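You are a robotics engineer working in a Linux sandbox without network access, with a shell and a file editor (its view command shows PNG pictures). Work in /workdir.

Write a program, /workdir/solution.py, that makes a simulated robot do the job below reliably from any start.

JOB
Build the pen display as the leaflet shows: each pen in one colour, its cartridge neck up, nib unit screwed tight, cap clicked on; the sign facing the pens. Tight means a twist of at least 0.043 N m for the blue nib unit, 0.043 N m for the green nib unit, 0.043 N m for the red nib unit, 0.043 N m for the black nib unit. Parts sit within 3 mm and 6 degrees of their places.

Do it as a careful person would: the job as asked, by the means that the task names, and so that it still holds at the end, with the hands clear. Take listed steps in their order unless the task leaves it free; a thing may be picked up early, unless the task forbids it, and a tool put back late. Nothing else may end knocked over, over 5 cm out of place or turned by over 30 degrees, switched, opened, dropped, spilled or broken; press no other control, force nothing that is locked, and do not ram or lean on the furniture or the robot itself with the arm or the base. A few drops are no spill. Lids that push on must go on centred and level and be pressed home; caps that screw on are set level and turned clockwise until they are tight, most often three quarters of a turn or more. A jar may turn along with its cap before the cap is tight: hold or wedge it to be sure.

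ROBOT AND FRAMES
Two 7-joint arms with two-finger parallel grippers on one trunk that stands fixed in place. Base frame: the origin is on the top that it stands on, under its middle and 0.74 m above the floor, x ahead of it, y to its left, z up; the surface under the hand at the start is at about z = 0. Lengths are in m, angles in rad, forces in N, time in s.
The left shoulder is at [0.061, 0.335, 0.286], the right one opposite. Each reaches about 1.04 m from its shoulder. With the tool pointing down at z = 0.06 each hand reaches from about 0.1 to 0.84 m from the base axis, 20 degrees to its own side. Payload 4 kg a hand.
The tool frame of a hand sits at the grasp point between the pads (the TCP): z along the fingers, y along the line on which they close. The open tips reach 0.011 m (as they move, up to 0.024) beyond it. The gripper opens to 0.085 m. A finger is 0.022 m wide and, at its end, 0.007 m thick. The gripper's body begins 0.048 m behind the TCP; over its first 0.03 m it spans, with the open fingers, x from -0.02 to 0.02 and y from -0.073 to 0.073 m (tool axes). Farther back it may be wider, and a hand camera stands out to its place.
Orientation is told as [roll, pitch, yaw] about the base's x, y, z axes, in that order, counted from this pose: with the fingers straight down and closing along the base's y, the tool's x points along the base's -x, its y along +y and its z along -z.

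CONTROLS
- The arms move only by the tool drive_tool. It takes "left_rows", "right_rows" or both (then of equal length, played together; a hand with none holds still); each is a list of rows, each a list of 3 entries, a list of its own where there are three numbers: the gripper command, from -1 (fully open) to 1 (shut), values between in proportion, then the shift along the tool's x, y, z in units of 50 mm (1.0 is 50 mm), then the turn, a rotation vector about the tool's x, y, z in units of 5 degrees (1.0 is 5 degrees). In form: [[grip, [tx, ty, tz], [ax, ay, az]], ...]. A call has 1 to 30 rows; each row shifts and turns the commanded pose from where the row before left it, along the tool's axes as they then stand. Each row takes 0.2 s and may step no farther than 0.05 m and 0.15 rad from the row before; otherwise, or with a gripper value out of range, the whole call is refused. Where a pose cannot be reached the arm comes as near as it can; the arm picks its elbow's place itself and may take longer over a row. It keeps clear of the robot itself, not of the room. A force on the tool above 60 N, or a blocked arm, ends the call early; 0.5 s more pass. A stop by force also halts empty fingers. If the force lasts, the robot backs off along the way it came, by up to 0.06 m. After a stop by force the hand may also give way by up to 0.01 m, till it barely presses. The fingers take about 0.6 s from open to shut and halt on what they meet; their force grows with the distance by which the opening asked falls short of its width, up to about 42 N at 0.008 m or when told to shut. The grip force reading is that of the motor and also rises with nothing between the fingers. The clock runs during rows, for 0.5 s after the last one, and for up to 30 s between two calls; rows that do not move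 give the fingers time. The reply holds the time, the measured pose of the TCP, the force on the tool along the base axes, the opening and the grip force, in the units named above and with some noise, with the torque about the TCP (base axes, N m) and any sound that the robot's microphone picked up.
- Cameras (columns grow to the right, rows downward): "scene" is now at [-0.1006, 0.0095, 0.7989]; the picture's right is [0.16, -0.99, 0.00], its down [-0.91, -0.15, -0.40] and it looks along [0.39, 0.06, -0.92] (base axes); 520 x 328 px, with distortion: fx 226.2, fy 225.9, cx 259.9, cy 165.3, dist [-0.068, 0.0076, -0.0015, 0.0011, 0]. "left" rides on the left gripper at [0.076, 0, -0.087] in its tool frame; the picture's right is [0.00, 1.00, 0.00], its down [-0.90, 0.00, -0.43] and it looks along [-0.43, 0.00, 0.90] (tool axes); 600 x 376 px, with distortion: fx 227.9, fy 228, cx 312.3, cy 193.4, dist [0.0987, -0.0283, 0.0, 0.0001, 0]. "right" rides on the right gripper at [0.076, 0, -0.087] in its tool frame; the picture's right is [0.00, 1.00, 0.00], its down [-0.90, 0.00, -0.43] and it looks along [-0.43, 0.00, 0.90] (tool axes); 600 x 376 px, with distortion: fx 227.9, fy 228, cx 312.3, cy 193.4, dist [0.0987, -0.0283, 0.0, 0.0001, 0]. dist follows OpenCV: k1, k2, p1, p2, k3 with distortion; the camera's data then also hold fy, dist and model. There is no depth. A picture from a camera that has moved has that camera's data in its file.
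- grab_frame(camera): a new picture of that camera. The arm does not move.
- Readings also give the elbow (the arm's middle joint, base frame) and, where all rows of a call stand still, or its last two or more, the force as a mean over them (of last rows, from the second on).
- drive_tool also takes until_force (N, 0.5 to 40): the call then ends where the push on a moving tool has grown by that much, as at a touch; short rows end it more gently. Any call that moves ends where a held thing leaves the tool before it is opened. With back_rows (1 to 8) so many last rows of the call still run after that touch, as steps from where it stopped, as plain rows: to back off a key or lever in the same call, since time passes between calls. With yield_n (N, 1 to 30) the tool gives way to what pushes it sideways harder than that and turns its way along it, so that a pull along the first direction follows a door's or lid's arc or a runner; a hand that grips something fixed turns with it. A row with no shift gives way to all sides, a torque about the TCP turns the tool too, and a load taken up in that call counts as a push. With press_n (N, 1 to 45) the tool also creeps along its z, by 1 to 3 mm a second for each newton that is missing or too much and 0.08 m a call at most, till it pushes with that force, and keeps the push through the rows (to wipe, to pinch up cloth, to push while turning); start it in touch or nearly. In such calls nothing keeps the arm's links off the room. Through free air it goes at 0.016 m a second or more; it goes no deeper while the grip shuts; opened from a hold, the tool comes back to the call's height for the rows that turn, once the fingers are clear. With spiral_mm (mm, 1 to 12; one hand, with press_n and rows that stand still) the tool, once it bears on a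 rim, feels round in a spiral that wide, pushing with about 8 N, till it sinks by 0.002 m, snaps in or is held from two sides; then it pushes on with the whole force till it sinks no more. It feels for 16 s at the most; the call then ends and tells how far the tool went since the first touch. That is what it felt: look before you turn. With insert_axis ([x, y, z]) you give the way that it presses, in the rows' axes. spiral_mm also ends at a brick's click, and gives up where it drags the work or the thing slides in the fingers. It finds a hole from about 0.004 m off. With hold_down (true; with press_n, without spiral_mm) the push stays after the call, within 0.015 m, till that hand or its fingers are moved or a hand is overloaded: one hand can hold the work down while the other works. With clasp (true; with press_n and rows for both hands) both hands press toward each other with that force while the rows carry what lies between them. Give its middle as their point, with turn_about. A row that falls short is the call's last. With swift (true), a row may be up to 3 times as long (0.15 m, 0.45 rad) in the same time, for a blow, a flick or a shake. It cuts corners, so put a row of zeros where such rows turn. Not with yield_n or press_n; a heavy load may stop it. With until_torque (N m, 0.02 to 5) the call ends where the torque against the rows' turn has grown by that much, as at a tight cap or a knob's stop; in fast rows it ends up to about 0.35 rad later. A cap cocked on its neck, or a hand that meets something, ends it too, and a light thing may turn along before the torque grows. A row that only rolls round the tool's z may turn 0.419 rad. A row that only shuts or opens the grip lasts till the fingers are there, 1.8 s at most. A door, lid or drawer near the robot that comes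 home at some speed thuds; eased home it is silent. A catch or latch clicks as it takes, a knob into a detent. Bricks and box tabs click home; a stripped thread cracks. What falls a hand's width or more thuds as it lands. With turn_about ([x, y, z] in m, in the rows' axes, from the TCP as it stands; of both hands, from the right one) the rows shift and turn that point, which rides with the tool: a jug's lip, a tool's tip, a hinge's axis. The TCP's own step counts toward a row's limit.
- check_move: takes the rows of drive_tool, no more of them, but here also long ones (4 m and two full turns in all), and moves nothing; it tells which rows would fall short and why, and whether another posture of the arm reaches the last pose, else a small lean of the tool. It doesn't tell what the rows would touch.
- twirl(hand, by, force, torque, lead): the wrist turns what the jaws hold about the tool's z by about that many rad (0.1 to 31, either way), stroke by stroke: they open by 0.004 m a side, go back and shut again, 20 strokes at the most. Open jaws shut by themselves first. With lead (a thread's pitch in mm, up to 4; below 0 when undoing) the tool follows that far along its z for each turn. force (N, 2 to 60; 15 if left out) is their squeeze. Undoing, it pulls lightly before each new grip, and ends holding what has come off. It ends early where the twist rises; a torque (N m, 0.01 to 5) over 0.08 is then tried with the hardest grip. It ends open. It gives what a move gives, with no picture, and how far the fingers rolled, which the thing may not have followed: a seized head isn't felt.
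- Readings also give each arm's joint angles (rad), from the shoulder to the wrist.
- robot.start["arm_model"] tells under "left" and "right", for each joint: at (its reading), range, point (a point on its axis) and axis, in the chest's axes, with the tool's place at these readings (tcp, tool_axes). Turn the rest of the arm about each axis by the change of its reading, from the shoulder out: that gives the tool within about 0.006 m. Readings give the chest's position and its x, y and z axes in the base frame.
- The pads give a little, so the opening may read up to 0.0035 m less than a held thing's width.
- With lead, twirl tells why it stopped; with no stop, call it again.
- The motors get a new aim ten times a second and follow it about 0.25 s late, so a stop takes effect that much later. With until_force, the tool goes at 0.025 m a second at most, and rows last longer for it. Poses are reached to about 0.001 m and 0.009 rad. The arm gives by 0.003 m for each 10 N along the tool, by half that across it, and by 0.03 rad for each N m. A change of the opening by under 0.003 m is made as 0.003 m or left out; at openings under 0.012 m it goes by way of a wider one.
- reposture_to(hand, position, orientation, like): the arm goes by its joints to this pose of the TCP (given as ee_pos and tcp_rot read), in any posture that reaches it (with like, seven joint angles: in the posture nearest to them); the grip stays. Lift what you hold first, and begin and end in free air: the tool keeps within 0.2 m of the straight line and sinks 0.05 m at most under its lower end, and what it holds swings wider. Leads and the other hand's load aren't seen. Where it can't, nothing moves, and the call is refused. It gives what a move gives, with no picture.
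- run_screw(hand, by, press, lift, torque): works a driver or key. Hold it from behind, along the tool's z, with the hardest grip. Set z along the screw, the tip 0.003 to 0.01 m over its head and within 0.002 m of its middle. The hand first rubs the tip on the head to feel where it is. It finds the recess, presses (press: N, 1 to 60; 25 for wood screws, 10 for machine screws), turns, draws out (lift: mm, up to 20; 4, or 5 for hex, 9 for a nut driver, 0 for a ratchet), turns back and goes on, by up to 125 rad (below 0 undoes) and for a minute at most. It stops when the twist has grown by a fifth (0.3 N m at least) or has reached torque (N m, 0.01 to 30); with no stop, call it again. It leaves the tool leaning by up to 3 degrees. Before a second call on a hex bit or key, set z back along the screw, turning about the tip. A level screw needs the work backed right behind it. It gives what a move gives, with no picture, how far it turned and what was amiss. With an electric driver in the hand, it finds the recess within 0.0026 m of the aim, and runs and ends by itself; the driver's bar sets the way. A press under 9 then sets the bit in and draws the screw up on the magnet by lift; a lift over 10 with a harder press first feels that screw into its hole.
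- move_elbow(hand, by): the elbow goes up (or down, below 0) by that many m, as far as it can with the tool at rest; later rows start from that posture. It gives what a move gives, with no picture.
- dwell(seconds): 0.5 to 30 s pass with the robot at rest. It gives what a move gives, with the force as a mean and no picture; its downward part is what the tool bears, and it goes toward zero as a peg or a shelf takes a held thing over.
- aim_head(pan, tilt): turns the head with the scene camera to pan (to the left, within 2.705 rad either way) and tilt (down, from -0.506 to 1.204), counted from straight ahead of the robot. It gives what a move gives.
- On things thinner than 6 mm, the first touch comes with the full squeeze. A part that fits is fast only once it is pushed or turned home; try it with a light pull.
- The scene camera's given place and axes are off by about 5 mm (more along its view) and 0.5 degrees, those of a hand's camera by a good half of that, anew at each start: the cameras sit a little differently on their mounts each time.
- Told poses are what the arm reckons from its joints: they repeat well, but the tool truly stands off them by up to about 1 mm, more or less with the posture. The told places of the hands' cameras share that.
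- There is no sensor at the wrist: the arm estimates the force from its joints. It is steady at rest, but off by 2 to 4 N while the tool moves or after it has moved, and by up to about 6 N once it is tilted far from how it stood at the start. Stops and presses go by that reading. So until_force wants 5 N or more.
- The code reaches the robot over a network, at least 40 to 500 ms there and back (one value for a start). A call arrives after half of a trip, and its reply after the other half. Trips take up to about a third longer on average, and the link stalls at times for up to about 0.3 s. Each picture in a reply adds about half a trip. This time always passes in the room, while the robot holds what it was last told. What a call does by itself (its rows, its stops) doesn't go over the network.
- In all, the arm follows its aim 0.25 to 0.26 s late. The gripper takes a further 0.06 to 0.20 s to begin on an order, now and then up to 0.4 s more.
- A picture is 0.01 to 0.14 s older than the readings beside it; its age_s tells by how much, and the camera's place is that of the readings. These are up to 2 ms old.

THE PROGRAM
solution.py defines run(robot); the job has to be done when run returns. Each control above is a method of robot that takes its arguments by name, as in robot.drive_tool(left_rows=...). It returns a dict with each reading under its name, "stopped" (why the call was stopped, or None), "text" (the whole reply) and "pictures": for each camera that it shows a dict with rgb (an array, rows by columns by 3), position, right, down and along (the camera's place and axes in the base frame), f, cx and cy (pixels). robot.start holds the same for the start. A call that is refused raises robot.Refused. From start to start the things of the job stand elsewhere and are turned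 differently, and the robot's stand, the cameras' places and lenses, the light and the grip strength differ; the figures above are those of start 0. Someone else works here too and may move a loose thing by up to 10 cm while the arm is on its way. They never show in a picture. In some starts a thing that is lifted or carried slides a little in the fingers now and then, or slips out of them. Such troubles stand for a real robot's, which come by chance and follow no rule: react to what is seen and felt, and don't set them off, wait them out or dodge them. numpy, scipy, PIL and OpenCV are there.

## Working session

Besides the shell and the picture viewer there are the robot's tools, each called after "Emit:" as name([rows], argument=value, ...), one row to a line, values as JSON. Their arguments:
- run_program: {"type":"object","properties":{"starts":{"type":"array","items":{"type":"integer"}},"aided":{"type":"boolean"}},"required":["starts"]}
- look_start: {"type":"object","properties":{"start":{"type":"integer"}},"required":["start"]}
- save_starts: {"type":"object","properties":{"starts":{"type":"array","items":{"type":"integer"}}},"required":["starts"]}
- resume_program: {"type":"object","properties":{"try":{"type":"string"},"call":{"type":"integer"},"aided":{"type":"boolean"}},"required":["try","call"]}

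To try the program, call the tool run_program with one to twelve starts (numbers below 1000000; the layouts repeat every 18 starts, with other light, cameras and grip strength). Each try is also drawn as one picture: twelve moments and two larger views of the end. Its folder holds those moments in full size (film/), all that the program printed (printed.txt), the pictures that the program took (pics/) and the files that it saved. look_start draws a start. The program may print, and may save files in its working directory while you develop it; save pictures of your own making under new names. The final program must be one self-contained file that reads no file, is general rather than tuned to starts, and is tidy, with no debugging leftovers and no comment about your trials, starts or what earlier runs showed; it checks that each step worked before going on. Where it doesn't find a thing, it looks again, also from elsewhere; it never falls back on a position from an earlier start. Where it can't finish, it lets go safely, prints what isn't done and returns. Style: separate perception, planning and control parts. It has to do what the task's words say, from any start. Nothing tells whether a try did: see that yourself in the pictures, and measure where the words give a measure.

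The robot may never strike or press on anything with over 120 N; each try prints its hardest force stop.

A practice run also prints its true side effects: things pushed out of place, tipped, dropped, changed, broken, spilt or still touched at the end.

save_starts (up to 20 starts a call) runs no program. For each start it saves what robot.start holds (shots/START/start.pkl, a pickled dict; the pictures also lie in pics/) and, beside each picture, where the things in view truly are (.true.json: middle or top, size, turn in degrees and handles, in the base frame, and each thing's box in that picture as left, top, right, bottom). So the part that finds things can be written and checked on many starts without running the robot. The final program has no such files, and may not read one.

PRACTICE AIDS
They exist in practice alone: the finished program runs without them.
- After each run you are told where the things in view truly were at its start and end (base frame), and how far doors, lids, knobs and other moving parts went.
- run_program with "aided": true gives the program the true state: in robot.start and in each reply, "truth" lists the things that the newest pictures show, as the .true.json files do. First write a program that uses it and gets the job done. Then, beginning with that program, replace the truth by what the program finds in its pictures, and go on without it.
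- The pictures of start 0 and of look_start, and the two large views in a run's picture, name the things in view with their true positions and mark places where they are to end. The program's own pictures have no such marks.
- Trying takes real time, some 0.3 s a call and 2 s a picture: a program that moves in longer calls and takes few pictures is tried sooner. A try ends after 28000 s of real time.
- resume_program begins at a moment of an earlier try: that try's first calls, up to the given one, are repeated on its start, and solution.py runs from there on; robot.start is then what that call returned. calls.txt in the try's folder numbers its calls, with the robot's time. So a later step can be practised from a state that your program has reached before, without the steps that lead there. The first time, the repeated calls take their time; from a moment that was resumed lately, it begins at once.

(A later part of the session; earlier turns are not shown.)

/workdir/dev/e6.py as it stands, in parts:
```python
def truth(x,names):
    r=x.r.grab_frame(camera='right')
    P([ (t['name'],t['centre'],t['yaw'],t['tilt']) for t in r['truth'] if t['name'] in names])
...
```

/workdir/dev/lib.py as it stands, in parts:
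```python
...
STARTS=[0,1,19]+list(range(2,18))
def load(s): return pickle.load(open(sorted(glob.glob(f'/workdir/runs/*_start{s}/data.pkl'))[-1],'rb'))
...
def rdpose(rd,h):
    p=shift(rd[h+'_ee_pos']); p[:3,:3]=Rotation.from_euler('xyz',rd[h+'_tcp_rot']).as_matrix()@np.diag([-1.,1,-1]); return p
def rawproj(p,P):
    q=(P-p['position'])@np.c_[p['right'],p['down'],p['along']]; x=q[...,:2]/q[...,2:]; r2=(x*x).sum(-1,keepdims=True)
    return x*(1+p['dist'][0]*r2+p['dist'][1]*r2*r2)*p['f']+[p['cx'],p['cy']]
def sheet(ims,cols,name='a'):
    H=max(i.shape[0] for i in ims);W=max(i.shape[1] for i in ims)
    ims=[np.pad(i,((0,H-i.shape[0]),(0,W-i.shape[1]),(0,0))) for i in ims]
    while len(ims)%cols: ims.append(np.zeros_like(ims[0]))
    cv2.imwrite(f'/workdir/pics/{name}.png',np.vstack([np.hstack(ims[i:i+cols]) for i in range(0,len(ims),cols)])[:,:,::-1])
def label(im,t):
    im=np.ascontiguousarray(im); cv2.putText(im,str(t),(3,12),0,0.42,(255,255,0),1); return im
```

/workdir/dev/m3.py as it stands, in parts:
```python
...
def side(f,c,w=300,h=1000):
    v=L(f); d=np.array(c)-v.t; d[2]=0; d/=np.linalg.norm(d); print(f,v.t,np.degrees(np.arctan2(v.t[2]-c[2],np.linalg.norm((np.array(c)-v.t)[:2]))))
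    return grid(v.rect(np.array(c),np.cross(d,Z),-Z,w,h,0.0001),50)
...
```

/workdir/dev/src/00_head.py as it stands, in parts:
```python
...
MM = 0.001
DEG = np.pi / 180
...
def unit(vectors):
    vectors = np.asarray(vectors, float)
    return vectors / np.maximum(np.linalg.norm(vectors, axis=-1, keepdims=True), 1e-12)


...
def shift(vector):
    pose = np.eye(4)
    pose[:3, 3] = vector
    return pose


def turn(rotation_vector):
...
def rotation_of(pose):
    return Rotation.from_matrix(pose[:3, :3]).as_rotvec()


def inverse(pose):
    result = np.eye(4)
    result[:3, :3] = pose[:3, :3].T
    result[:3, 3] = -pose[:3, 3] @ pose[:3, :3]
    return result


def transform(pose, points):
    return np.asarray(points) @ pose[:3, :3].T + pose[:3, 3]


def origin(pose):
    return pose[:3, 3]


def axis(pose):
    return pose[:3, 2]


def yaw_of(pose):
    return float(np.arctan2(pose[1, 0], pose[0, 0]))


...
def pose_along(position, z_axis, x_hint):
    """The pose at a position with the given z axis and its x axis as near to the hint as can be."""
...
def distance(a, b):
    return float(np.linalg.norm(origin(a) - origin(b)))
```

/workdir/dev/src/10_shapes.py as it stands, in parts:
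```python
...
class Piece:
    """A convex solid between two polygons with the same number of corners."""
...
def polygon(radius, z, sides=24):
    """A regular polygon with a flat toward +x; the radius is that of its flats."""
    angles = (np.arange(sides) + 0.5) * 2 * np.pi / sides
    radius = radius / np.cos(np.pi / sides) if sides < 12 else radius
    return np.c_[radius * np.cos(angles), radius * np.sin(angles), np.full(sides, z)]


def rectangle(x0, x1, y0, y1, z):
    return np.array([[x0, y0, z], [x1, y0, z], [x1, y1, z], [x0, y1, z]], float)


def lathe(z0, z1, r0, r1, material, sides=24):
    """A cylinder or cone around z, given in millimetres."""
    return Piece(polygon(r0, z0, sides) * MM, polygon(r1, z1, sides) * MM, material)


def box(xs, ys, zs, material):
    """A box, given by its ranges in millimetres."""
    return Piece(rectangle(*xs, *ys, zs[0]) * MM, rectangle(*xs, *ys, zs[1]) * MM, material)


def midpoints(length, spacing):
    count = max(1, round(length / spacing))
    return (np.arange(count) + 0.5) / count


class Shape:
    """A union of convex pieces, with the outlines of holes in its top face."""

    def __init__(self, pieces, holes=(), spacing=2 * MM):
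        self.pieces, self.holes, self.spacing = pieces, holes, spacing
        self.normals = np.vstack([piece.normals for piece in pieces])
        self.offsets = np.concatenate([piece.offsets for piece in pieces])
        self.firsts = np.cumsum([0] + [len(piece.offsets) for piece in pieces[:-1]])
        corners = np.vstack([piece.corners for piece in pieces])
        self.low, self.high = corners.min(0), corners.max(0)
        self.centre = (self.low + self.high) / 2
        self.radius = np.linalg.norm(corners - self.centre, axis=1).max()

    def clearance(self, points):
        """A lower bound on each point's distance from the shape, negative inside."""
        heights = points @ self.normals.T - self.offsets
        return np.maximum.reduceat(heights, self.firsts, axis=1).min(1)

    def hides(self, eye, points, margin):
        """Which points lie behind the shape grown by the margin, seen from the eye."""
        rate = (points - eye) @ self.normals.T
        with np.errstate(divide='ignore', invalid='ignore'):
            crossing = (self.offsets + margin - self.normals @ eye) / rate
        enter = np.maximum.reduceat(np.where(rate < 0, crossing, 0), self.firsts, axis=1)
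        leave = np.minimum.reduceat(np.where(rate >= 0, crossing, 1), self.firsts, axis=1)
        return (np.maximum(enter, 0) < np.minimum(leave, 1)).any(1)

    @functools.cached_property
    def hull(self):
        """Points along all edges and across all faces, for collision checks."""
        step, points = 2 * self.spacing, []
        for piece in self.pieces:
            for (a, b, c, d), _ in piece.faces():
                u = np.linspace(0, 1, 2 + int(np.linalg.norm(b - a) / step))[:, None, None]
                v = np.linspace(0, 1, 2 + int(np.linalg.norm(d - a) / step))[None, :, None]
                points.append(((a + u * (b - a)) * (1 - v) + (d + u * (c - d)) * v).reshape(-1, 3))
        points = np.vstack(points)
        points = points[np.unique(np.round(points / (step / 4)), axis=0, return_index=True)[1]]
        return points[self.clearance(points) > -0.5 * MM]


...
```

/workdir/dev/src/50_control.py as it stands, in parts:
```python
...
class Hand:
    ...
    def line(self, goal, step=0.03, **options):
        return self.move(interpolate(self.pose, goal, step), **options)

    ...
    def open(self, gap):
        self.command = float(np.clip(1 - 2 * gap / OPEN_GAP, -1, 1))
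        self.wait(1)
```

View /workdir/pics/a.png

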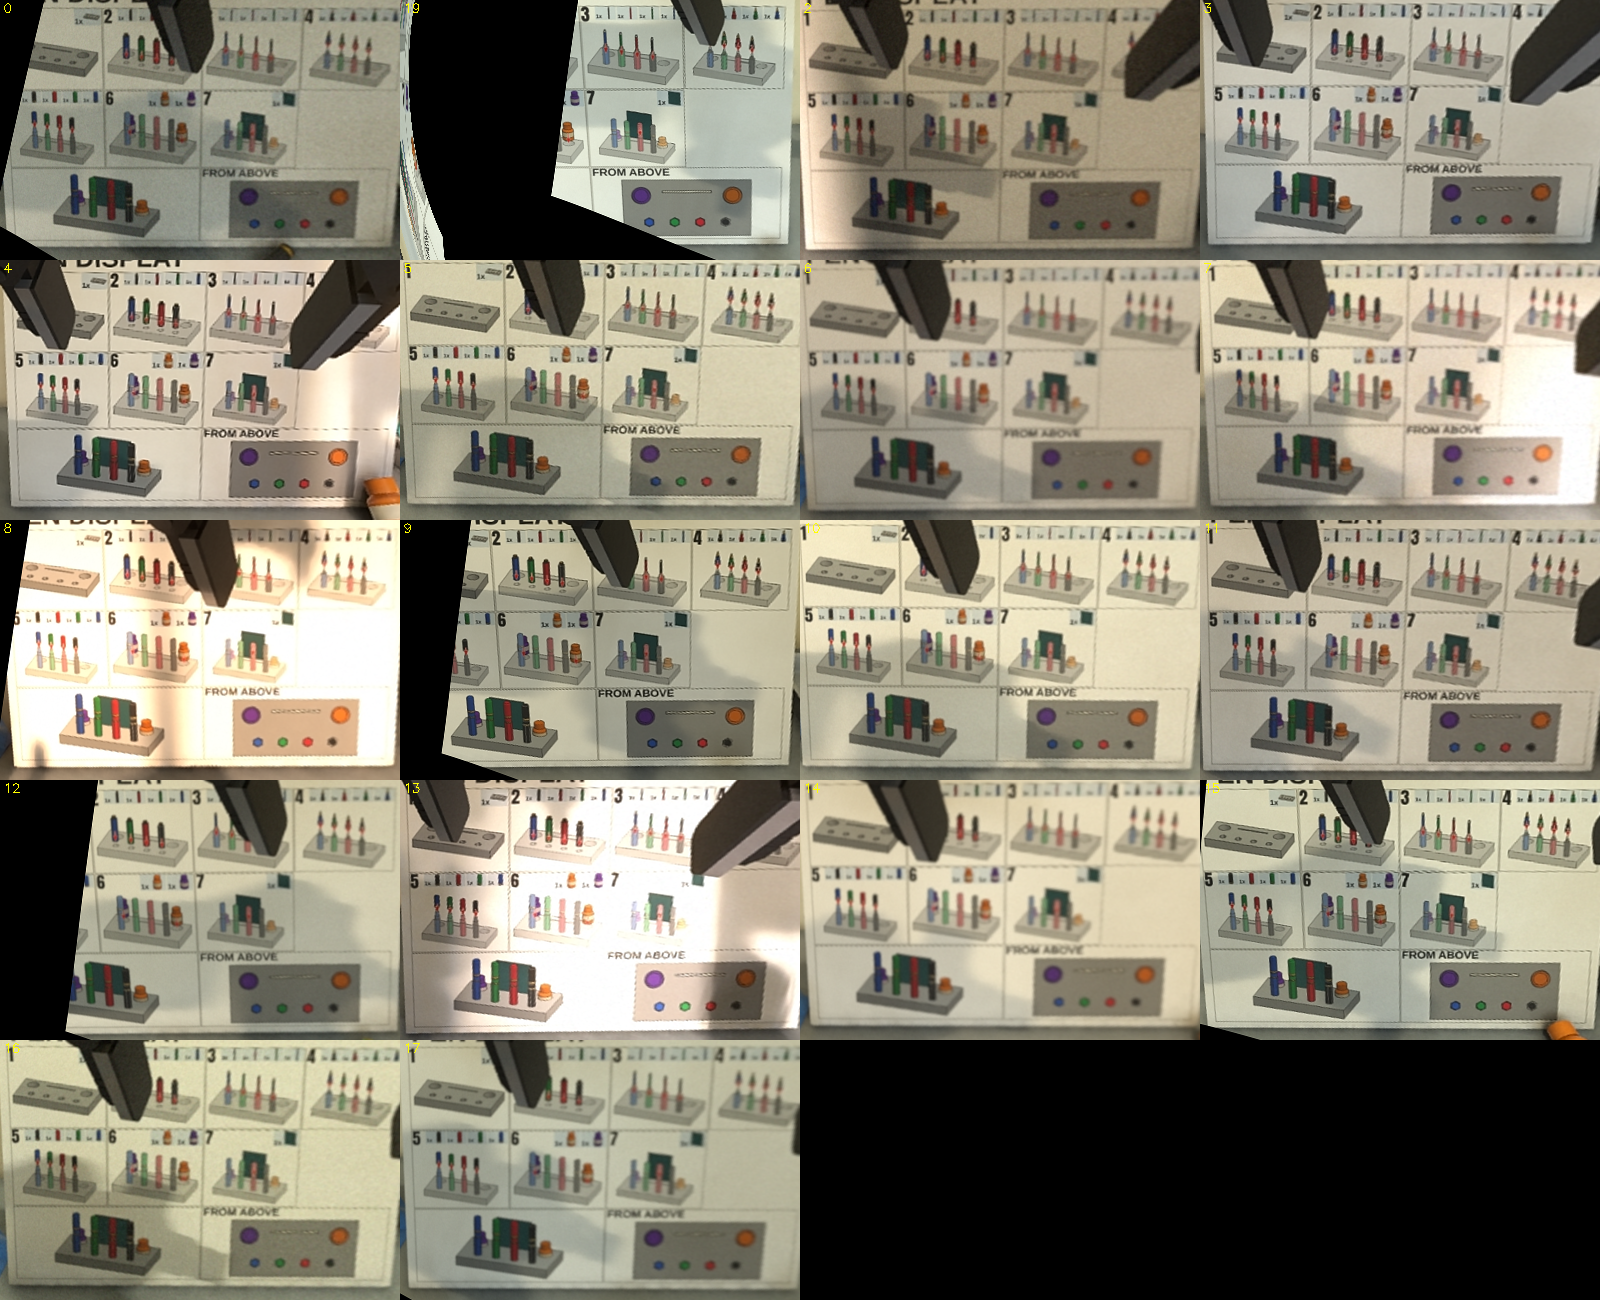

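View /workdir/pics/b.png

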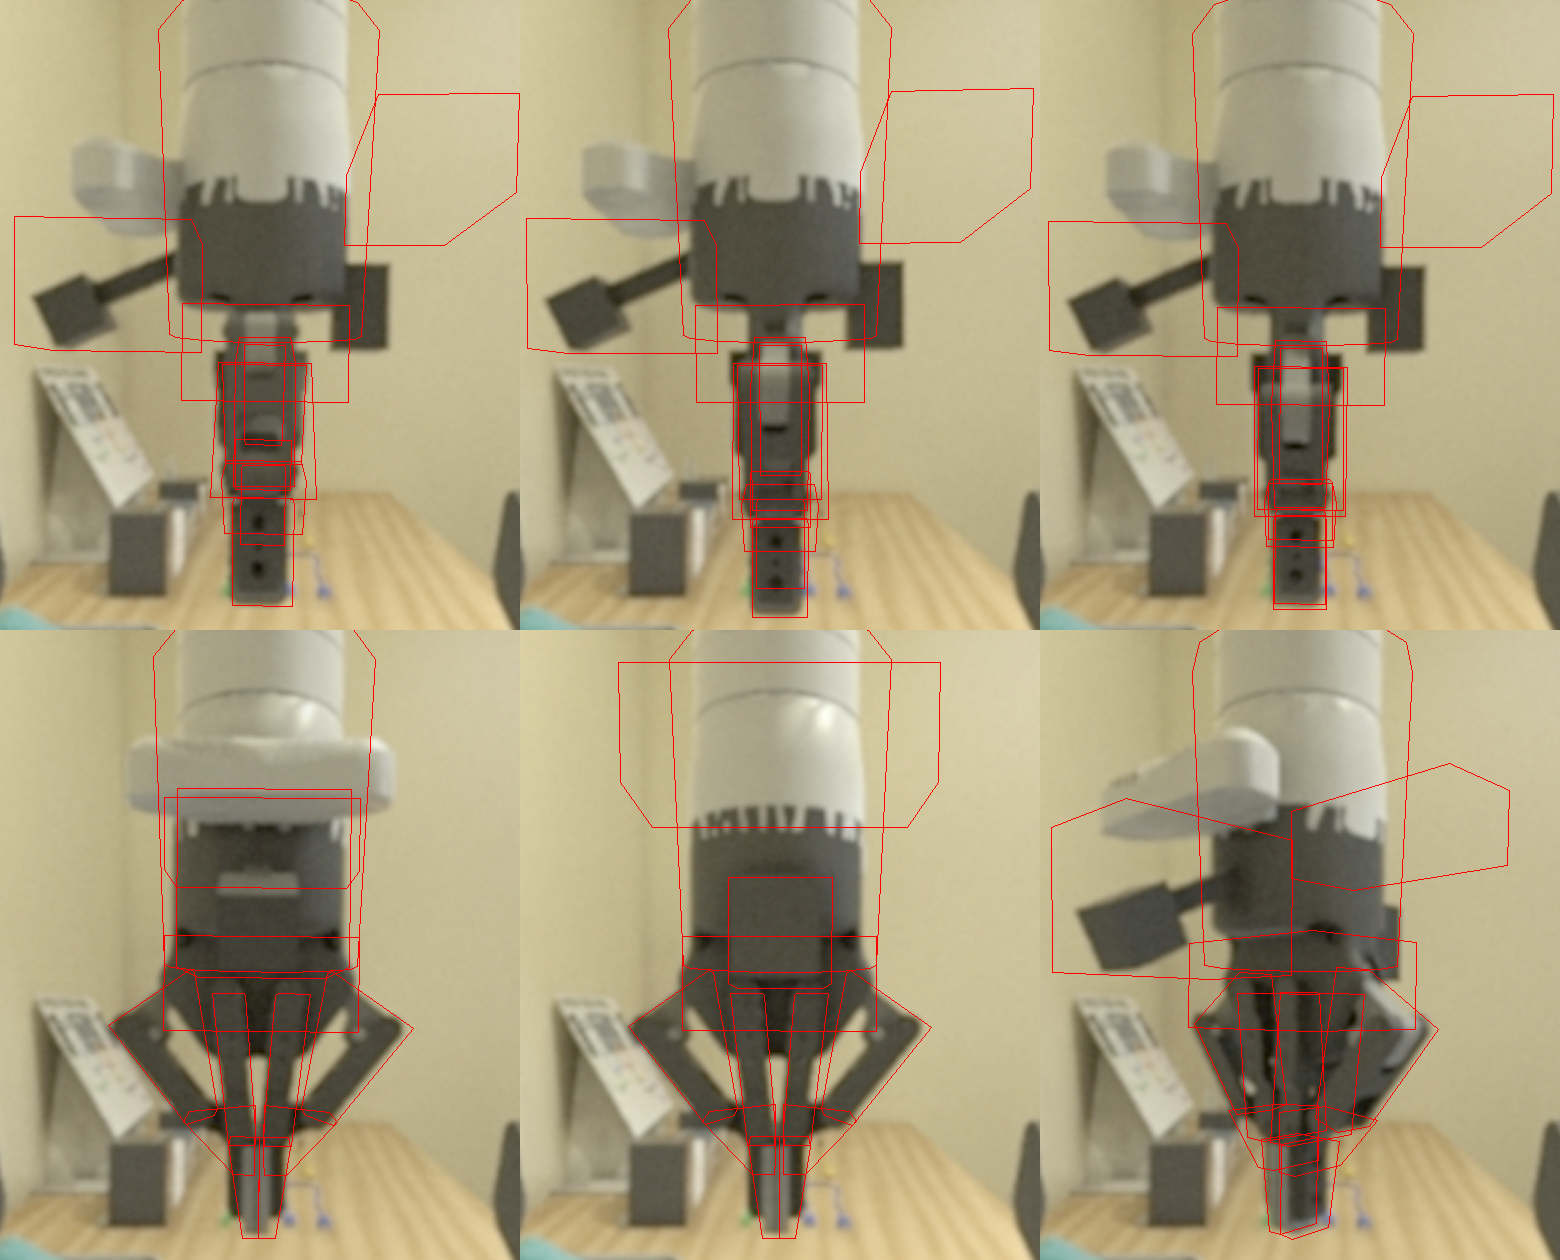

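```bash
cd /workdir; cat > /tmp/a.py <<'EOF'
exec(open('/workdir/dev/lib.py').read())
ims=[]
def rect(p,T,ex,off,u0,u1,z0,z1,res):
    u,v=np.meshgrid(np.arange(u0,u1,res),np.arange(z0,z1,res))
    Pw=transform(T,(u[...,None]*ex+v[...,None]*Z+off)*MM); uv=rawproj(p,Pw).astype(np.float32)
    im=cv2.remap(p['rgb'],uv[...,0],uv[...,1],cv2.INTER_CUBIC); im=(255*(im/255.)**.5).astype(np.uint8); o=im.copy()
    for k in range(-200,200,10):
        cv2.line(o,(round((k-u0)/res),0),(round((k-u0)/res),2000),(255,0,0) if k%50==0 else (0,255,255),1); cv2.line(o,(0,round((k-z0)/res)),(2000,round((k-z0)/res)),(255,0,0) if k%50==0 else (0,255,255),1)
    return cv2.addWeighted(im,.75,o,.25,0)
d=load(15); g=[p for p in d['pics'] if p['tag']=='gripper']
ims.append(rect(g[4]['pic'],rdpose(g[4]['rd'],'right'),Y,X*-8,-70,70,-110,30,.2))
ims.append(rect(g[1]['pic'],rdpose(g[1]['rd'],'right'),X,Y*8,-70,110,-170,30,.286))
r=pickle.load(open('runs/007_start0/h_p5.pkl','rb')); ims.append(rect(r['pictures']['left'],rdpose(r['rd'],'right'),Y,X*0,-30,30,-50,40,.13))
sheet(ims,3)
EOF
python /tmp/a.py
```

```text
(no output)
```

View /workdir/pics/a.png

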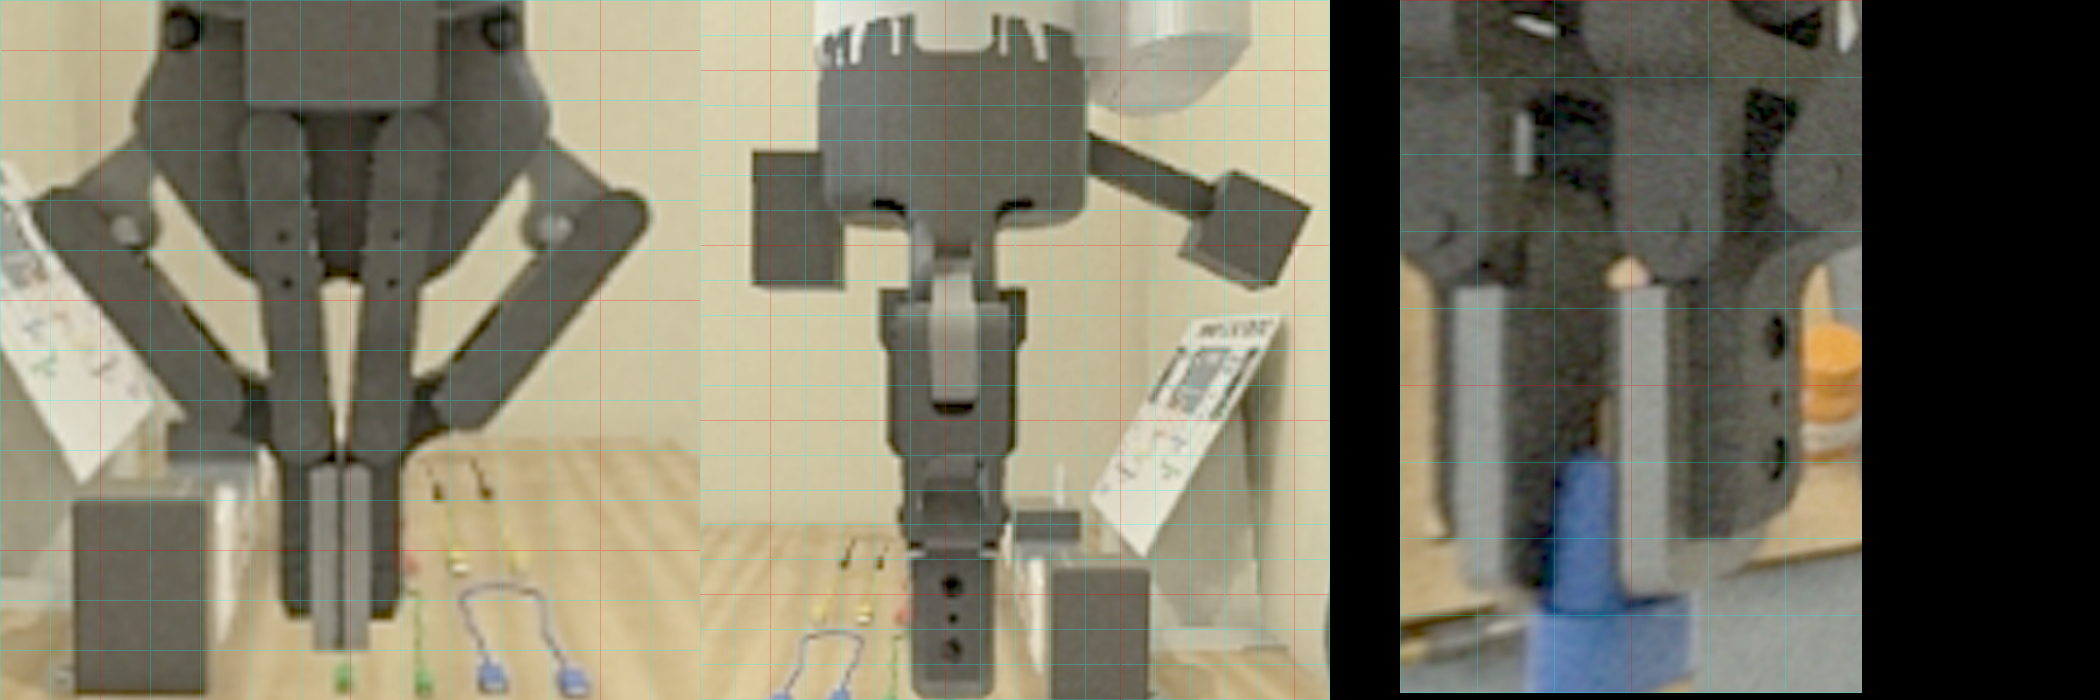

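```bash
cd /workdir; python - <<'EOF'
s=open('dev/src/10_shapes.py').read()
i=s.index("class Shape:")
s=s[:i]+'''class Shape:
    """A union of convex pieces. Marks are outlines by which it is found, its top face lying to their left."""

    def __init__(self, pieces, marks=(), spacing=2 * MM):
        self.pieces, self.marks, self.spacing = pieces, marks, spacing
        self.materials = np.array([piece.material for piece in pieces] + [''])
        self.normals = np.vstack([piece.normals for piece in pieces])
        self.offsets = np.concatenate([piece.offsets for piece in pieces])
        self.firsts = np.cumsum([0] + [len(piece.offsets) for piece in pieces[:-1]])
        corners = np.vstack([piece.corners for piece in pieces])
        self.low, self.high = corners.min(0), corners.max(0)
        self.centre = (self.low + self.high) / 2
        self.radius = np.linalg.norm(corners - self.centre, axis=1).max()

    def clearance(self, points):
        """A lower bound on each point's distance from the shape, negative inside."""
        heights = points @ self.normals.T - self.offsets
        return np.maximum.reduceat(heights, self.firsts, axis=1).min(1)

    def cast(self, eye, points, margin=0.0):
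        """What the rays from the eye through the points meet first: its material, and the share of the way to it."""
        rate = (points - eye) @ self.normals.T
        crossing = (self.offsets + margin - self.normals @ eye) / np.where(rate == 0, 1e-12, rate)
        enter = np.maximum.reduceat(np.where(rate < 0, crossing, 0), self.firsts, axis=1)
        leave = np.minimum.reduceat(np.where(rate >= 0, crossing, np.inf), self.firsts, axis=1)
        enter = np.c_[np.where(enter < leave, enter, np.inf), np.full(len(points), 1e6)]
        return self.materials[enter.argmin(1)], enter.min(1)

    @functools.cached_property
    def edges(self):
        """Points along the marks, or else along all edges: each with its direction and its faces' normals."""
        if self.marks:
            lines = [(a, b, Z, -Z) for mark in self.marks for a, b in zip(mark, np.roll(mark, -1, axis=0))]
        else:
            lines = [edge for piece in self.pieces for edge in piece.edges()]
        samples = [(a + share * (b - a), unit(b - a), first, second) for a, b, first, second in lines
                   for share in midpoints(np.linalg.norm(b - a), self.spacing)]
        return np.array(samples).transpose(1, 0, 2)

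    def outline(self, eye, pixel):
        """The edges seen from the eye: points, directions across them, and the materials behind and ahead."""
        points, along, first, second = self.edges
        rays = points - eye
        across = unit(np.cross(rays, along))
        if self.marks:
            return points, across, np.full(len(points), self.materials[0]), np.full(len(points), '')
        facing = np.array([np.sum(normal * rays, axis=1) < 0 for normal in (first, second)])
        sharp = np.sum(first * second, axis=1) < 0.7
        keep = (facing[0] != facing[1]) | (facing[0] & sharp)
        points, across = points[keep], across[keep]
        seen = self.cast(eye, points, -0.3 * MM)[1] > 1 - 0.5 * MM / np.linalg.norm(points - eye, axis=1)
        behind, ahead = (self.cast(eye, points + side * pixel * across)[0] for side in (-1, 1))
        flip = behind == ''
        across[flip] *= -1
        behind, ahead = np.where(flip, ahead, behind), np.where(flip, behind, ahead)
        keep = seen & (behind != ahead)
        return points[keep], across[keep], behind[keep], ahead[keep]

    @functools.cached_property
    def hull(self):
        """Points along all edges and across all faces, for collision checks."""
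        step, points = 2 * self.spacing, []
        for piece in self.pieces:
            for (a, b, c, d), _ in piece.faces():
                u = np.linspace(0, 1, 2 + int(np.linalg.norm(b - a) / step))[:, None, None]
                v = np.linspace(0, 1, 2 + int(np.linalg.norm(d - a) / step))[None, :, None]
                points.append(((a + u * (b - a)) * (1 - v) + (d + u * (c - d)) * v).reshape(-1, 3))
        points = np.vstack(points)
        points = points[np.unique(np.round(points / (step / 4)), axis=0, return_index=True)[1]]
        return points[self.clearance(points) > -0.5 * MM]


OPEN_GAP = 0.0853
CAMERA_IN_TOOL = pose_along([0.076, 0, -0.087], [-0.43, 0, 0.903], Y)


def fingertip(gap):
    """How far the fingertips reach beyond the TCP at an opening."""
    return 0.011 + np.sqrt(0.0575 ** 2 - (gap / 2 - 0.0057) ** 2) - 0.044


def extruded(half_width, outline):
    faces = [[(x, y, z) for y, z in outline] for x in (-half_width, half_width)]
    return Piece(np.array(faces[0]) * MM, np.array(faces[1]) * MM, 'black')


@functools.cache
def gripper(gap_mm):
    """The palm, the fingers and their links at an opening, in the tool's frame."""
    pad, tip = gap_mm / 2, fingertip(gap_mm * MM) / MM
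    knuckle = (63 + 0.11 * gap_mm, -63 - 0.26 * gap_mm)
    links = ((11, [(pad, tip), (pad + 7.5, tip), (pad + 7.5, tip - 38), (pad, tip - 38)]),
             (12, [(pad + 3, tip - 6), (pad + 12.5, tip - 6), (pad + 31, tip - 47), (pad + 3, tip - 50)]),
             (19, [(pad + 1, tip - 39), (pad + 14, tip - 39), (21, -84), (7, -84)]),
             (15, [(pad + 19, tip - 51), (pad + 31, tip - 47), knuckle, (30, -90)]))
    pieces = [extruded(width, [(side * y, z) for y, z in outline]) for width, outline in links for side in (1, -1)]
    return Shape(pieces + [extruded(14, [(-20, -50), (20, -50), (42, -82), (42, -105), (-42, -105), (-42, -82)])])


WRIST = Shape([lathe(-310, -100, 40, 40, 'white', 12), box((35, 102), (-15, 15), (-130, -84), 'black'),
               box((-56, -28), (-20, 20), (-125, -85), 'black'), box((35, 82), (-47, 47), (-165, -135), 'white')],
              spacing=6 * MM)

PENS = ('blue', 'green', 'red', 'black')
INKS = ('purple', 'orange')
STAND_TOP, STAND_FLOOR = 30 * MM, 8 * MM
PEN_HOLES = {colour: np.array([x, -30, 0]) * MM for colour, x in zip(PENS, (-72, -24, 24, 72))}
INK_WELLS = {colour: np.array([x, 27, 0]) * MM for colour, x in zip(INKS, (-85, 85))}
SIGN_SLOT = np.array([0, 35, 0]) * MM

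STAND = Shape([box((-120, 120), (-60, 60), (0, 30), 'white')], spacing=3 * MM, marks=[
    rectangle(-120, 120, -60, 60, 30) * MM, rectangle(-46, 46, -2.1, 2.1, 30)[::-1] * MM + SIGN_SLOT,
    *(polygon(9, 30, 6)[::-1] * MM + hole for hole in PEN_HOLES.values()),
    *(polygon(18, 30)[::-1] * MM + well for well in INK_WELLS.values())])
'''
open('dev/src/10_shapes.py','w').write(s)
EOF
cat > dev/src/20_views.py <<'EOF'


# ======================================================================================================
# Perception
# ======================================================================================================

@dataclass(eq=False)
class Thing:
    name: str
    shape: Shape
    pose: np.ndarray = None

    @property
    def centre(self):
        return transform(self.pose, self.shape.centre)

    def clearance(self, points):
        return self.shape.clearance(transform(inverse(self.pose), points))

    def hides(self, eye, points, margin):
        rays, toward = unit(points - eye), self.centre - eye
        near = np.linalg.norm(np.cross(rays, toward), axis=1) < self.shape.radius + margin
        if near.any():
            local = inverse(self.pose)
            near[near] = self.shape.cast(transform(local, eye), transform(local, points[near]), margin)[1] < 1
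        return near


class Mount:
    """How a hand camera truly sits, against where the robot says it does."""

    def __init__(self):
        self.correction = np.eye(4)
        self.calibrated = False


class View:
    """A hand camera's picture, with the tools' poses and openings at that time; the first tool carries it."""

    def __init__(self, picture, mount, tools):
        self.told = pose_along(picture['position'], picture['along'], picture['right'])
        self.mount, self.tools = mount, tools
        self.focal = np.array([picture['f'], picture.get('fy', picture['f'])])
        self.middle = np.array([picture['cx'], picture['cy']])
        self.distortion = np.array(picture.get('dist', np.zeros(5)), float)
        self.image = cv2.GaussianBlur(picture['rgb'].astype(np.float32), (0, 0), 0.6)
        self.size = np.array(self.image.shape[1::-1])
        self.masks = {}

    @property
    def pose(self):
        return self.told @ self.mount.correction

    @property
    def eye(self):
        return origin(self.pose)

    def project(self, points):
        local = transform(inverse(self.pose), points)
        flat = np.clip(local[..., :2] / np.maximum(local[..., 2:], 1e-4), -1.6, 1.6)
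        x, y = flat[..., 0], flat[..., 1]
        k1, k2, p1, p2, k3 = self.distortion
        square = np.minimum(x * x + y * y, 2.6)
        gain = 1 + square * (k1 + square * (k2 + square * k3)) + 2 * p1 * y + 2 * p2 * x
        return (flat * gain[..., None] + square[..., None] * [p2, p1]) * self.focal + self.middle

    @property
    def open_mask(self):
        """The pixels that no gripper covers."""
        calibrated = self.mount.calibrated
        if calibrated not in self.masks:
            covered = np.zeros(self.image.shape[:2], np.uint8)
            for index, (tool, gap) in enumerate(self.tools):
                for piece in gripper(round(gap / MM)).pieces + (WRIST.pieces if index else []):
                    points = transform(tool, (piece.corners[:, None] + piece.corners[None]).reshape(-1, 3) / 2)
                    points = points[(points - self.eye) @ axis(self.pose) > 0.02]
                    if len(points) > 2:
                        cv2.fillConvexPoly(covered, cv2.convexHull(np.round(self.project(points)).astype(np.int32)), 1)
            covered[[0, -1]] = covered[:, [0, -1]] = 1
            reach = 5 if calibrated else 25
            self.masks[calibrated] = 1 - cv2.dilate(covered, np.ones((reach, reach), np.uint8)).astype(np.float32)
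        return self.masks[calibrated]

    def sees(self, points, others=(), margin=1.5 * MM):
        seen = sample(self.open_mask, self.project(points)) > 0.99
        for thing in others:
            seen[seen] = ~thing.hides(self.eye, points[seen], margin)
        return seen


def sample(image, pixels):
    """An image's values at any array of pixel positions; zero outside it."""
    flat = pixels.reshape(-1, 2).astype(np.float32)
    padded = np.zeros((len(flat) // 1024 + 1, 1024, 2), np.float32)
    padded.reshape(-1, 2)[:len(flat)] = flat
    values = cv2.remap(image, padded, None, cv2.INTER_LINEAR)
    return values.reshape(-1, *image.shape[2:])[:len(flat)].reshape(pixels.shape[:-1] + image.shape[2:])
EOF
cat > dev/src/22_edges.py <<'EOF'


def contrast(inner, outer, profiles):
    """For each edge, the mix of red, green and blue that is higher on its inner side."""
    return np.tile(np.ones(3) / 3, (len(inner), 1))


@dataclass
class Edges:
    """Model points on edges, how far off the picture shows each edge, and how that changes as the point moves."""
    points: np.ndarray
    slopes: np.ndarray
    offsets: np.ndarray
    found: np.ndarray

    def rows(self, pivot):
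        return np.c_[self.slopes, np.cross(self.points - pivot, self.slopes)]

    def weights(self, reach):
        weights = self.found / (1 + (self.offsets / max(0.5, reach / 4)) ** 2)
        return weights / (0.4 ** 2 * (1 + weights.sum() / 60))


def measure_edges(view, shape, pose, reach, others):
    """Looks for a shape's edges within so many pixels of where a pose puts them."""
    eye = transform(inverse(pose), view.eye)
    pixel = np.linalg.norm(eye - shape.centre) / view.focal[0]
    points, across, inner, outer = shape.outline(eye, 0.7 * pixel)
    points, across = transform(pose, points), across @ pose[:3, :3].T
    seen = view.sees(points, others)
    points, across, inner, outer = points[seen], across[seen], inner[seen], outer[seen]
    pixels = view.project(points)
    jacobian = (view.project(points[:, None] + 1e-5 * np.eye(3)) - pixels[:, None]) / 1e-5
    along = np.einsum('nk,nkj->nj', np.cross(across, points - view.eye), jacobian)
    normals = unit(along[:, ::-1] * [1, -1])
    normals *= np.sign(np.einsum('nk,nkj,nj->n', across, jacobian, normals))[:, None]
    steps = np.arange(-reach - 1, reach + 1.01, 0.5)
    profiles = sample(view.image, pixels[:, None] + steps[:, None] * normals[:, None])
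    levels = np.einsum('nsc,nc->ns', profiles, contrast(inner, outer, profiles))
    drops, steps = levels[:, :-2] - levels[:, 2:], steps[1:-1]
    peaks = (drops[:, 1:-1] >= drops[:, :-2]) & (drops[:, 1:-1] >= drops[:, 2:])
    merit = np.where(peaks, drops[:, 1:-1], 0) * np.exp(-0.5 * (steps[1:-1] / reach) ** 2)
    best, index = merit.argmax(1) + 1, np.arange(len(points))
    before, peak, after = (drops[index, best + k] for k in (-1, 0, 1))
    offsets = steps[best] + 0.25 * np.clip((after - before) / np.maximum(2 * peak - before - after, 1e-6), -1, 1)
    return Edges(points, np.einsum('nkj,nj->nk', jacobian, normals), offsets, merit.max(1, initial=0) > 2.5)


def nudged(pose, pivot, change):
    return shift(pivot + change[:3]) @ turn(change[3:]) @ shift(-pivot) @ pose


def slack(sideways, upward, tilt, yaw):
    """Standard deviations of a pose, from millimetres and degrees."""
    return np.array([sideways * MM, sideways * MM, upward * MM, tilt * DEG, tilt * DEG, yaw * DEG])


ON_TABLE = slack(30, 0.3, 0.05, 20)


def fit(views, shape, pose, sigmas, others=(), reaches=(4, 2.5, 1.5, 1.5), frames=None):
    """Refines a pose on the edges in some views; gives it and the share of the edges that agree.

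    With frames, one for each view, the pose is counted in the frame and the shape moves with it.
    """
    frames = frames or [np.eye(4)] * len(views)
    pivot, change, agreeing = transform(pose, shape.centre), np.zeros(6), []
    for reach in reaches:
        normal, pull = np.diag(sigmas ** -2.0), -change / sigmas ** 2
        agreeing = []
        for view, frame in zip(views, frames):
            edges = measure_edges(view, shape, frame @ nudged(pose, pivot, change), reach, others)
            rows = edges.rows(transform(frame, pivot + change[:3])) @ np.kron(np.eye(2), frame[:3, :3])
            weighted = rows.T * edges.weights(reach)
            normal, pull = normal + weighted @ rows, pull + weighted @ edges.offsets
            agreeing += list(edges.found & (np.abs(edges.offsets) < 1))
        change = change + np.linalg.solve(normal, pull)
    return nudged(pose, pivot, change), sum(agreeing) / max(len(agreeing), 12)


def calibrate(mount, views, stand, others=()):
    """Fits the camera's mount and the stand's pose together, to views of the stand from several sides."""
    sigmas = np.r_[slack(30, 1, 0.05, 20), slack(4, 4, 0.5, 0.5)]
    change, start = np.zeros(12), mount.correction
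    for reach in (9, 7, 5, 3, 2, 1.5, 1.5):
        normal, pull = np.diag(sigmas ** -2.0), -change / sigmas ** 2
        for view in views:
            edges = measure_edges(view, STAND, nudged(stand, origin(stand), change[:6]), reach, others)
            rows = np.c_[edges.rows(origin(stand)), -edges.rows(view.eye) @ np.kron(np.eye(2), view.pose[:3, :3])]
            weighted = rows.T * edges.weights(reach)
            normal, pull = normal + weighted @ rows, pull + weighted @ edges.offsets
        change = change + np.linalg.solve(normal, pull)
        mount.correction = start @ nudged(np.eye(4), np.zeros(3), change[6:])
    return nudged(stand, origin(stand), change[:6])


MAP_STEP = 2.5 * MM
MAP_X, MAP_Y = np.arange(0, 0.75, MAP_STEP), np.arange(-0.8, 0.65, MAP_STEP)


def map_points(height):
    x, y = np.meshgrid(MAP_X, MAP_Y, indexing='ij')
    return np.stack([x, y, np.full_like(x, height)], axis=-1)


def edge_map(views, height, mix):
    """The mean direction of the steps in brightness or colour on a level plane, as a vector for each map cell."""
    points = map_points(height)
    total, count = np.zeros(points.shape[:2] + (2,), np.float32), np.zeros(points.shape[:2], np.float32)
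    for view in views:
        pixels = view.project(points)
        seen = cv2.erode(sample(view.open_mask, pixels), np.ones((3, 3)))
        level = cv2.GaussianBlur(sample(view.image, pixels) @ np.float32(mix), (0, 0), 0.8)
        slope = np.stack(np.gradient(level), axis=-1)
        total += slope / np.hypot(np.linalg.norm(slope, axis=-1), 4)[..., None] * seen[..., None]
        count += seen
    return cv2.GaussianBlur(total / (count[..., None] + 0.5), (0, 0), 1)


def match_marks(views, shape, mix, yaws, count):
    """The poses on the table at which a shape's marks best match the pictures, the best first."""
    points, along = shape.edges[:2]
    field_ = edge_map(views, points[0, 2], mix)
    half = int(shape.radius / MAP_STEP) + 2
    best, best_yaw = np.full(field_.shape[:2], -np.inf), np.zeros(field_.shape[:2])
    for yaw in yaws:
        cells = np.round(transform(turn(Z * yaw), points)[:, :2] / MAP_STEP).astype(int) + half
        kernel = np.zeros((2 * half + 1, 2 * half + 1, 2), np.float32)
        np.add.at(kernel, tuple(cells.T), transform(turn(Z * yaw), np.cross(Z, along))[:, :2] / len(points))
        score = sum(cv2.filter2D(field_[..., k], -1, kernel[..., k], borderType=cv2.BORDER_CONSTANT) for k in (0, 1))
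        best_yaw[score > best] = yaw
        best = np.maximum(best, score)
    peaks = np.argwhere(best == ndimage.maximum_filter(best, 25))
    peaks = sorted(map(tuple, peaks), key=lambda cell: -best[cell])[:count]
    return [(shift([MAP_X[i], MAP_Y[j], 0]) @ turn(Z * best_yaw[i, j]), float(best[i, j])) for i, j in peaks]
EOF
cat >> dev/lib.py <<'EOF'
def views_of(d,mounts=None):
    mounts=mounts or {'left':Mount(),'right':Mount()}; out=[]
    for p in d['pics']:
        if p['tag'] in('away','gripper'): continue
        c=p['cam']; o='left' if c=='right' else 'right'
        v=View(p['pic'],mounts[c],[(rdpose(p['rd'],h),float(np.clip(p['rd'][h+'_finger_gap'],0,OPEN_GAP))) for h in(c,o)]); v.tag=p['tag']; v.cam=c; v.truth={t['name']:t for t in p['truth']}; v.rgb=p['pic']['rgb']; out.append(v)
    return out,mounts
EOF
cat > /tmp/a.py <<'EOF'
exec(open('/workdir/dev/lib.py').read())
M={}
for s in STARTS:
    d=load(s); V,mounts=views_of(d); line=f'{s:2d}'
    for c in('left','right'):
        sv=[v for v in V if v.cam==c and v.tag=='survey']; st=[v for v in V if v.cam==c and v.tag=='stand']
        t0=time.time(); r=match_marks(st[:1] if s==14 else sv[:2],STAND,np.ones(3)/3,np.arange(0,360,3)*DEG,3); t1=time.time()
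        t=st[-1].truth['pen stand']; p=calibrate(mounts[c],st,r[0][0]); mounts[c].calibrated=True
        q=[fit([v],STAND,p,ON_TABLE) for v in st]; m=mounts[c].correction
        print(s,c[0],len(st),np.round([x[1] for x in r],2),'err',(origin(p)-[*t['centre'][:2],0])*1000,round((yaw_of(p)/DEG-t['yaw']+180)%360-180,1),'m',origin(m)*1000,rotation_of(m)/DEG,'spread',np.round(max(distance(x[0],p) for x in q)*1000,2),np.round(min(x[1] for x in q),2),round(t1-t0,1),round(time.time()-t1,1))
    M[s]={c:mounts[c].correction for c in mounts}
pickle.dump(M,open('/workdir/dev/mounts.pkl','wb'))
EOF
python /tmp/a.py
```

```text
0 l 4 [0.64 0.36 0.32] err [-0.21  0.6   0.6 ] -0.1 m [ 0.38  1.57 -1.4 ] [ 0.21 -0.01 -0.12] spread 0.16 0.98 2.5 0.1
0 r 4 [0.63 0.35 0.32] err [-0.42 -1.05  0.99] -0.5 m [-0.2   2.75  3.75] [-0.06 -0.15  0.24] spread 0.18 1.0 2.6 0.1
1 l 3 [0.53 0.28 0.26] err [ 0.34 -0.5   0.03] -0.3 m [-2.8  -0.05 -1.91] [-0.33 -0.04  0.22] spread 0.25 1.0 2.6 0.0
1 r 4 [0.5  0.34 0.28] err [ 0.32 -0.22 -0.32] -0.3 m [ 1.1  -2.29  0.89] [0.04 0.13 0.25] spread 0.15 0.99 2.6 0.1
19 l 3 [0.56 0.36 0.31] err [ 0.84 -0.57  0.61] -0.2 m [-2.47 -0.92  0.11] [-0.03 -0.34 -0.14] spread 0.27 1.0 2.6 0.1
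19 r 4 [0.49 0.33 0.27] err [-0.13  0.12 -0.26] -0.6 m [ 1.64  1.59 -3.42] [-0.28 -0.24  0.09] spread 0.2 1.0 2.6 0.1
2 l 4 [0.6  0.35 0.32] err [ 0.25 -0.07 -0.34] 0.2 m [-2.96  2.23  2.13] [-0.09  0.29 -0.08] spread 0.17 0.93 2.6 0.1
2 r 3 [0.62 0.36 0.33] err [-0.2  -0.41 -0.34] 0.1 m [-0.36 -0.06  1.9 ] [ 0.28  0.6  -0.33] spread 0.08 0.98 2.6 0.0
3 l 4 [0.63 0.35 0.33] err [-0.41  0.16 -0.22] 0.0 m [-1.32 -3.71  0.16] [-0.06 -0.18  0.06] spread 0.24 1.0 2.7 0.1
3 r 3 [0.65 0.35 0.34] err [-0.27  1.4  -0.07] 0.3 m [-0.79 -0.65  1.23] [-0.38  0.32 -0.11] spread 0.18 1.0 2.6 0.1
4 l 4 [0.57 0.33 0.31] err [0.21 0.72 0.8 ] -0.5 m [-0.61  3.15 -7.26] [-0.1   0.12  0.12] spread 0.22 1.0 2.6 0.1
4 r 3 [0.64 0.37 0.35] err [ 0.02  1.56 -0.01] -0.2 m [-0.16 -0.72  5.34] [ 0.37  0.31 -0.52] spread 0.16 1.0 2.6 0.0
5 l 4 [0.66 0.35 0.33] err [ 0.2   0.35 -0.19] 0.6 m [ 1.72 -1.64  0.98] [ 0.08 -0.1  -0.12] spread 0.09 1.0 2.5 0.1
5 r 4 [0.65 0.36 0.35] err [-0.45 -0.24  0.45] 0.5 m [ 0.88 -0.88 -1.92] [-0.04  0.26  0.16] spread 0.25 0.98 2.4 0.1
6 l 4 [0.63 0.36 0.34] err [-0.21 -0.11  0.63] 0.0 m [0.52 0.77 1.69] [-0.2  -0.08  0.62] spread 0.24 0.93 2.4 0.1
6 r 4 [0.64 0.36 0.36] err [-0.49  0.41  0.68] 0.2 m [ 0.54  0.97 -0.84] [-0.51  0.05  0.04] spread 0.3 0.94 2.4 0.1
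7 l 4 [0.61 0.35 0.34] err [ 0.21 -0.49 -0.43] 0.2 m [ 0.05 -0.35  0.04] [0.19 0.05 0.18] spread 0.32 0.9 2.6 0.1
7 r 4 [0.61 0.36 0.32] err [ 0.75 -1.39 -0.1 ] -0.1 m [-0.29  0.88 -1.91] [ 0.38  0.06 -0.04] spread 0.41 0.96 2.6 0.1
8 l 4 [0.56 0.36 0.32] err [-0.12 -1.08 -0.22] 0.0 m [ 0.3  -1.09 -5.7 ] [-0.25  0.31 -0.27] spread 0.37 0.9 2.6 0.1
8 r 4 [0.53 0.33 0.31] err [-1.32 -1.35 -1.97] 0.0 m [-0.69  0.6   9.42] [-0.24  0.05 -0.4 ] spread 2.34 0.62 2.6 0.1
9 l 4 [0.63 0.34 0.34] err [ 0.01 -0.19  0.25] 0.2 m [-3.07  1.74 -2.36] [ 0.02 -0.1   0.22] spread 0.15 0.99 2.4 0.1
9 r 4 [0.67 0.38 0.38] err [ 0.82  0.14 -1.01] 0.4 m [ 3.08 -0.07  3.59] [-0.13  0.2  -0.22] spread 0.37 0.97 2.4 0.1
10 l 4 [0.58 0.34 0.3 ] err [0.39 0.36 0.26] -0.4 m [-2.16 -1.99  3.26] [-0.46  0.15  0.01] spread 0.14 1.0 2.5 0.1
10 r 4 [0.63 0.4  0.35] err [-0.26 -0.25  0.39] -0.1 m [ 1.91  1.96 -1.23] [-0.06  0.06 -0.15] spread 0.26 0.99 2.6 0.1
11 l 4 [0.61 0.36 0.34] err [-1.41  0.81  1.19] -0.0 m [-0.15  2.38  2.95] [-0.2  -0.16  0.01] spread 0.29 1.0 2.6 0.1
11 r 4 [0.62 0.36 0.31] err [-1.24 -0.41 -0.27] 0.0 m [-0.71 -0.64  0.53] [-0.34 -0.06  0.  ] spread 0.19 0.99 2.6 0.1
12 l 4 [0.6  0.38 0.31] err [-1.26  0.98  2.86] 0.7 m [3.37 3.39 1.75] [0.01 0.34 0.08] spread 0.18 0.98 2.6 0.1
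12 r 4 [0.6  0.36 0.29] err [-0.53 -0.46  0.22] 0.4 m [-0.72  1.14  2.57] [ 0.15  0.11 -0.2 ] spread 0.2 0.99 2.5 0.1
13 l 4 [0.56 0.32 0.3 ] err [-0.33  1.01  0.18] 0.4 m [0.1  0.54 5.05] [-0.22  0.02  0.33] spread 0.25 0.94 2.5 0.1
13 r 2 [0.64 0.34 0.34] err [-1.26 -0.28 -0.22] 0.4 m [-1.86  0.61 -3.6 ] [-0.53  0.16  0.07] spread 0.06 0.97 2.5 0.0
14 l 4 [0.44 0.28 0.26] err [-0.26  0.49  0.72] 0.1 m [1.22 1.28 1.79] [0.64 0.42 0.08] spread 0.27 0.89 2.5 0.1
14 r 4 [0.44 0.27 0.26] err [-0.84  0.34 -0.77] 0.5 m [0.83 1.18 5.2 ] [-0.23 -0.26 -0.28] spread 0.27 0.93 2.6 0.1
15 l 4 [0.66 0.37 0.34] err [0.34 0.22 1.12] 0.2 m [1.32 2.21 0.11] [-0.08  0.05  0.14] spread 0.17 1.0 2.5 0.1
15 r 4 [0.59 0.35 0.33] err [ 0.87  1.06 -1.2 ] 0.2 m [-0.49 -1.52  5.6 ] [-0.18 -0.22  0.22] spread 0.22 0.99 2.5 0.1
16 l 4 [0.56 0.29 0.28] err [-0.4  -0.11 -0.19] 0.5 m [ 0.17  1.36 -1.87] [ 0.07 -0.1  -0.47] spread 0.33 0.97 2.5 0.1
16 r 4 [0.58 0.35 0.33] err [-0.44 -0.4  -0.08] 0.4 m [-1.49  1.57  0.27] [-0.14 -0.07 -0.1 ] spread 0.22 0.97 2.6 0.1
17 l 4 [0.63 0.37 0.36] err [ 0.04 -0.96 -0.32] -0.4 m [2.17 1.3  2.63] [ 0.18 -0.1   0.04] spread 0.27 0.94 2.7 0.1
17 r 4 [0.64 0.37 0.36] err [0.27 0.53 0.03] -0.3 m [ 1.63  1.4  -1.95] [ 0.37 -0.19 -0.02] spread 0.13 0.88 2.5 0.1
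```

```bash
cd /workdir; cat > /tmp/a.py <<'EOF'
exec(open('/workdir/dev/lib.py').read())
ims=[]
d=load(8); V,m=views_of(d)
ims+=[label(v.rgb.copy(),f'8 {v.cam} {v.tag}') for v in V if v.tag=='stand' and v.cam=='right']
for s,k in((8,0),(4,1),(13,2),(2,3),(6,2),(7,3),(14,1),(17,4)):
    V,m=views_of(load(s)); v=[v for v in V if v.tag.startswith('close')][k]; ims.append(label(v.rgb.copy(),f'{s} {v.tag}'))
sheet([i[:300] for i in ims],3)
EOF
python /tmp/a.py
```

```text
(no output)
```

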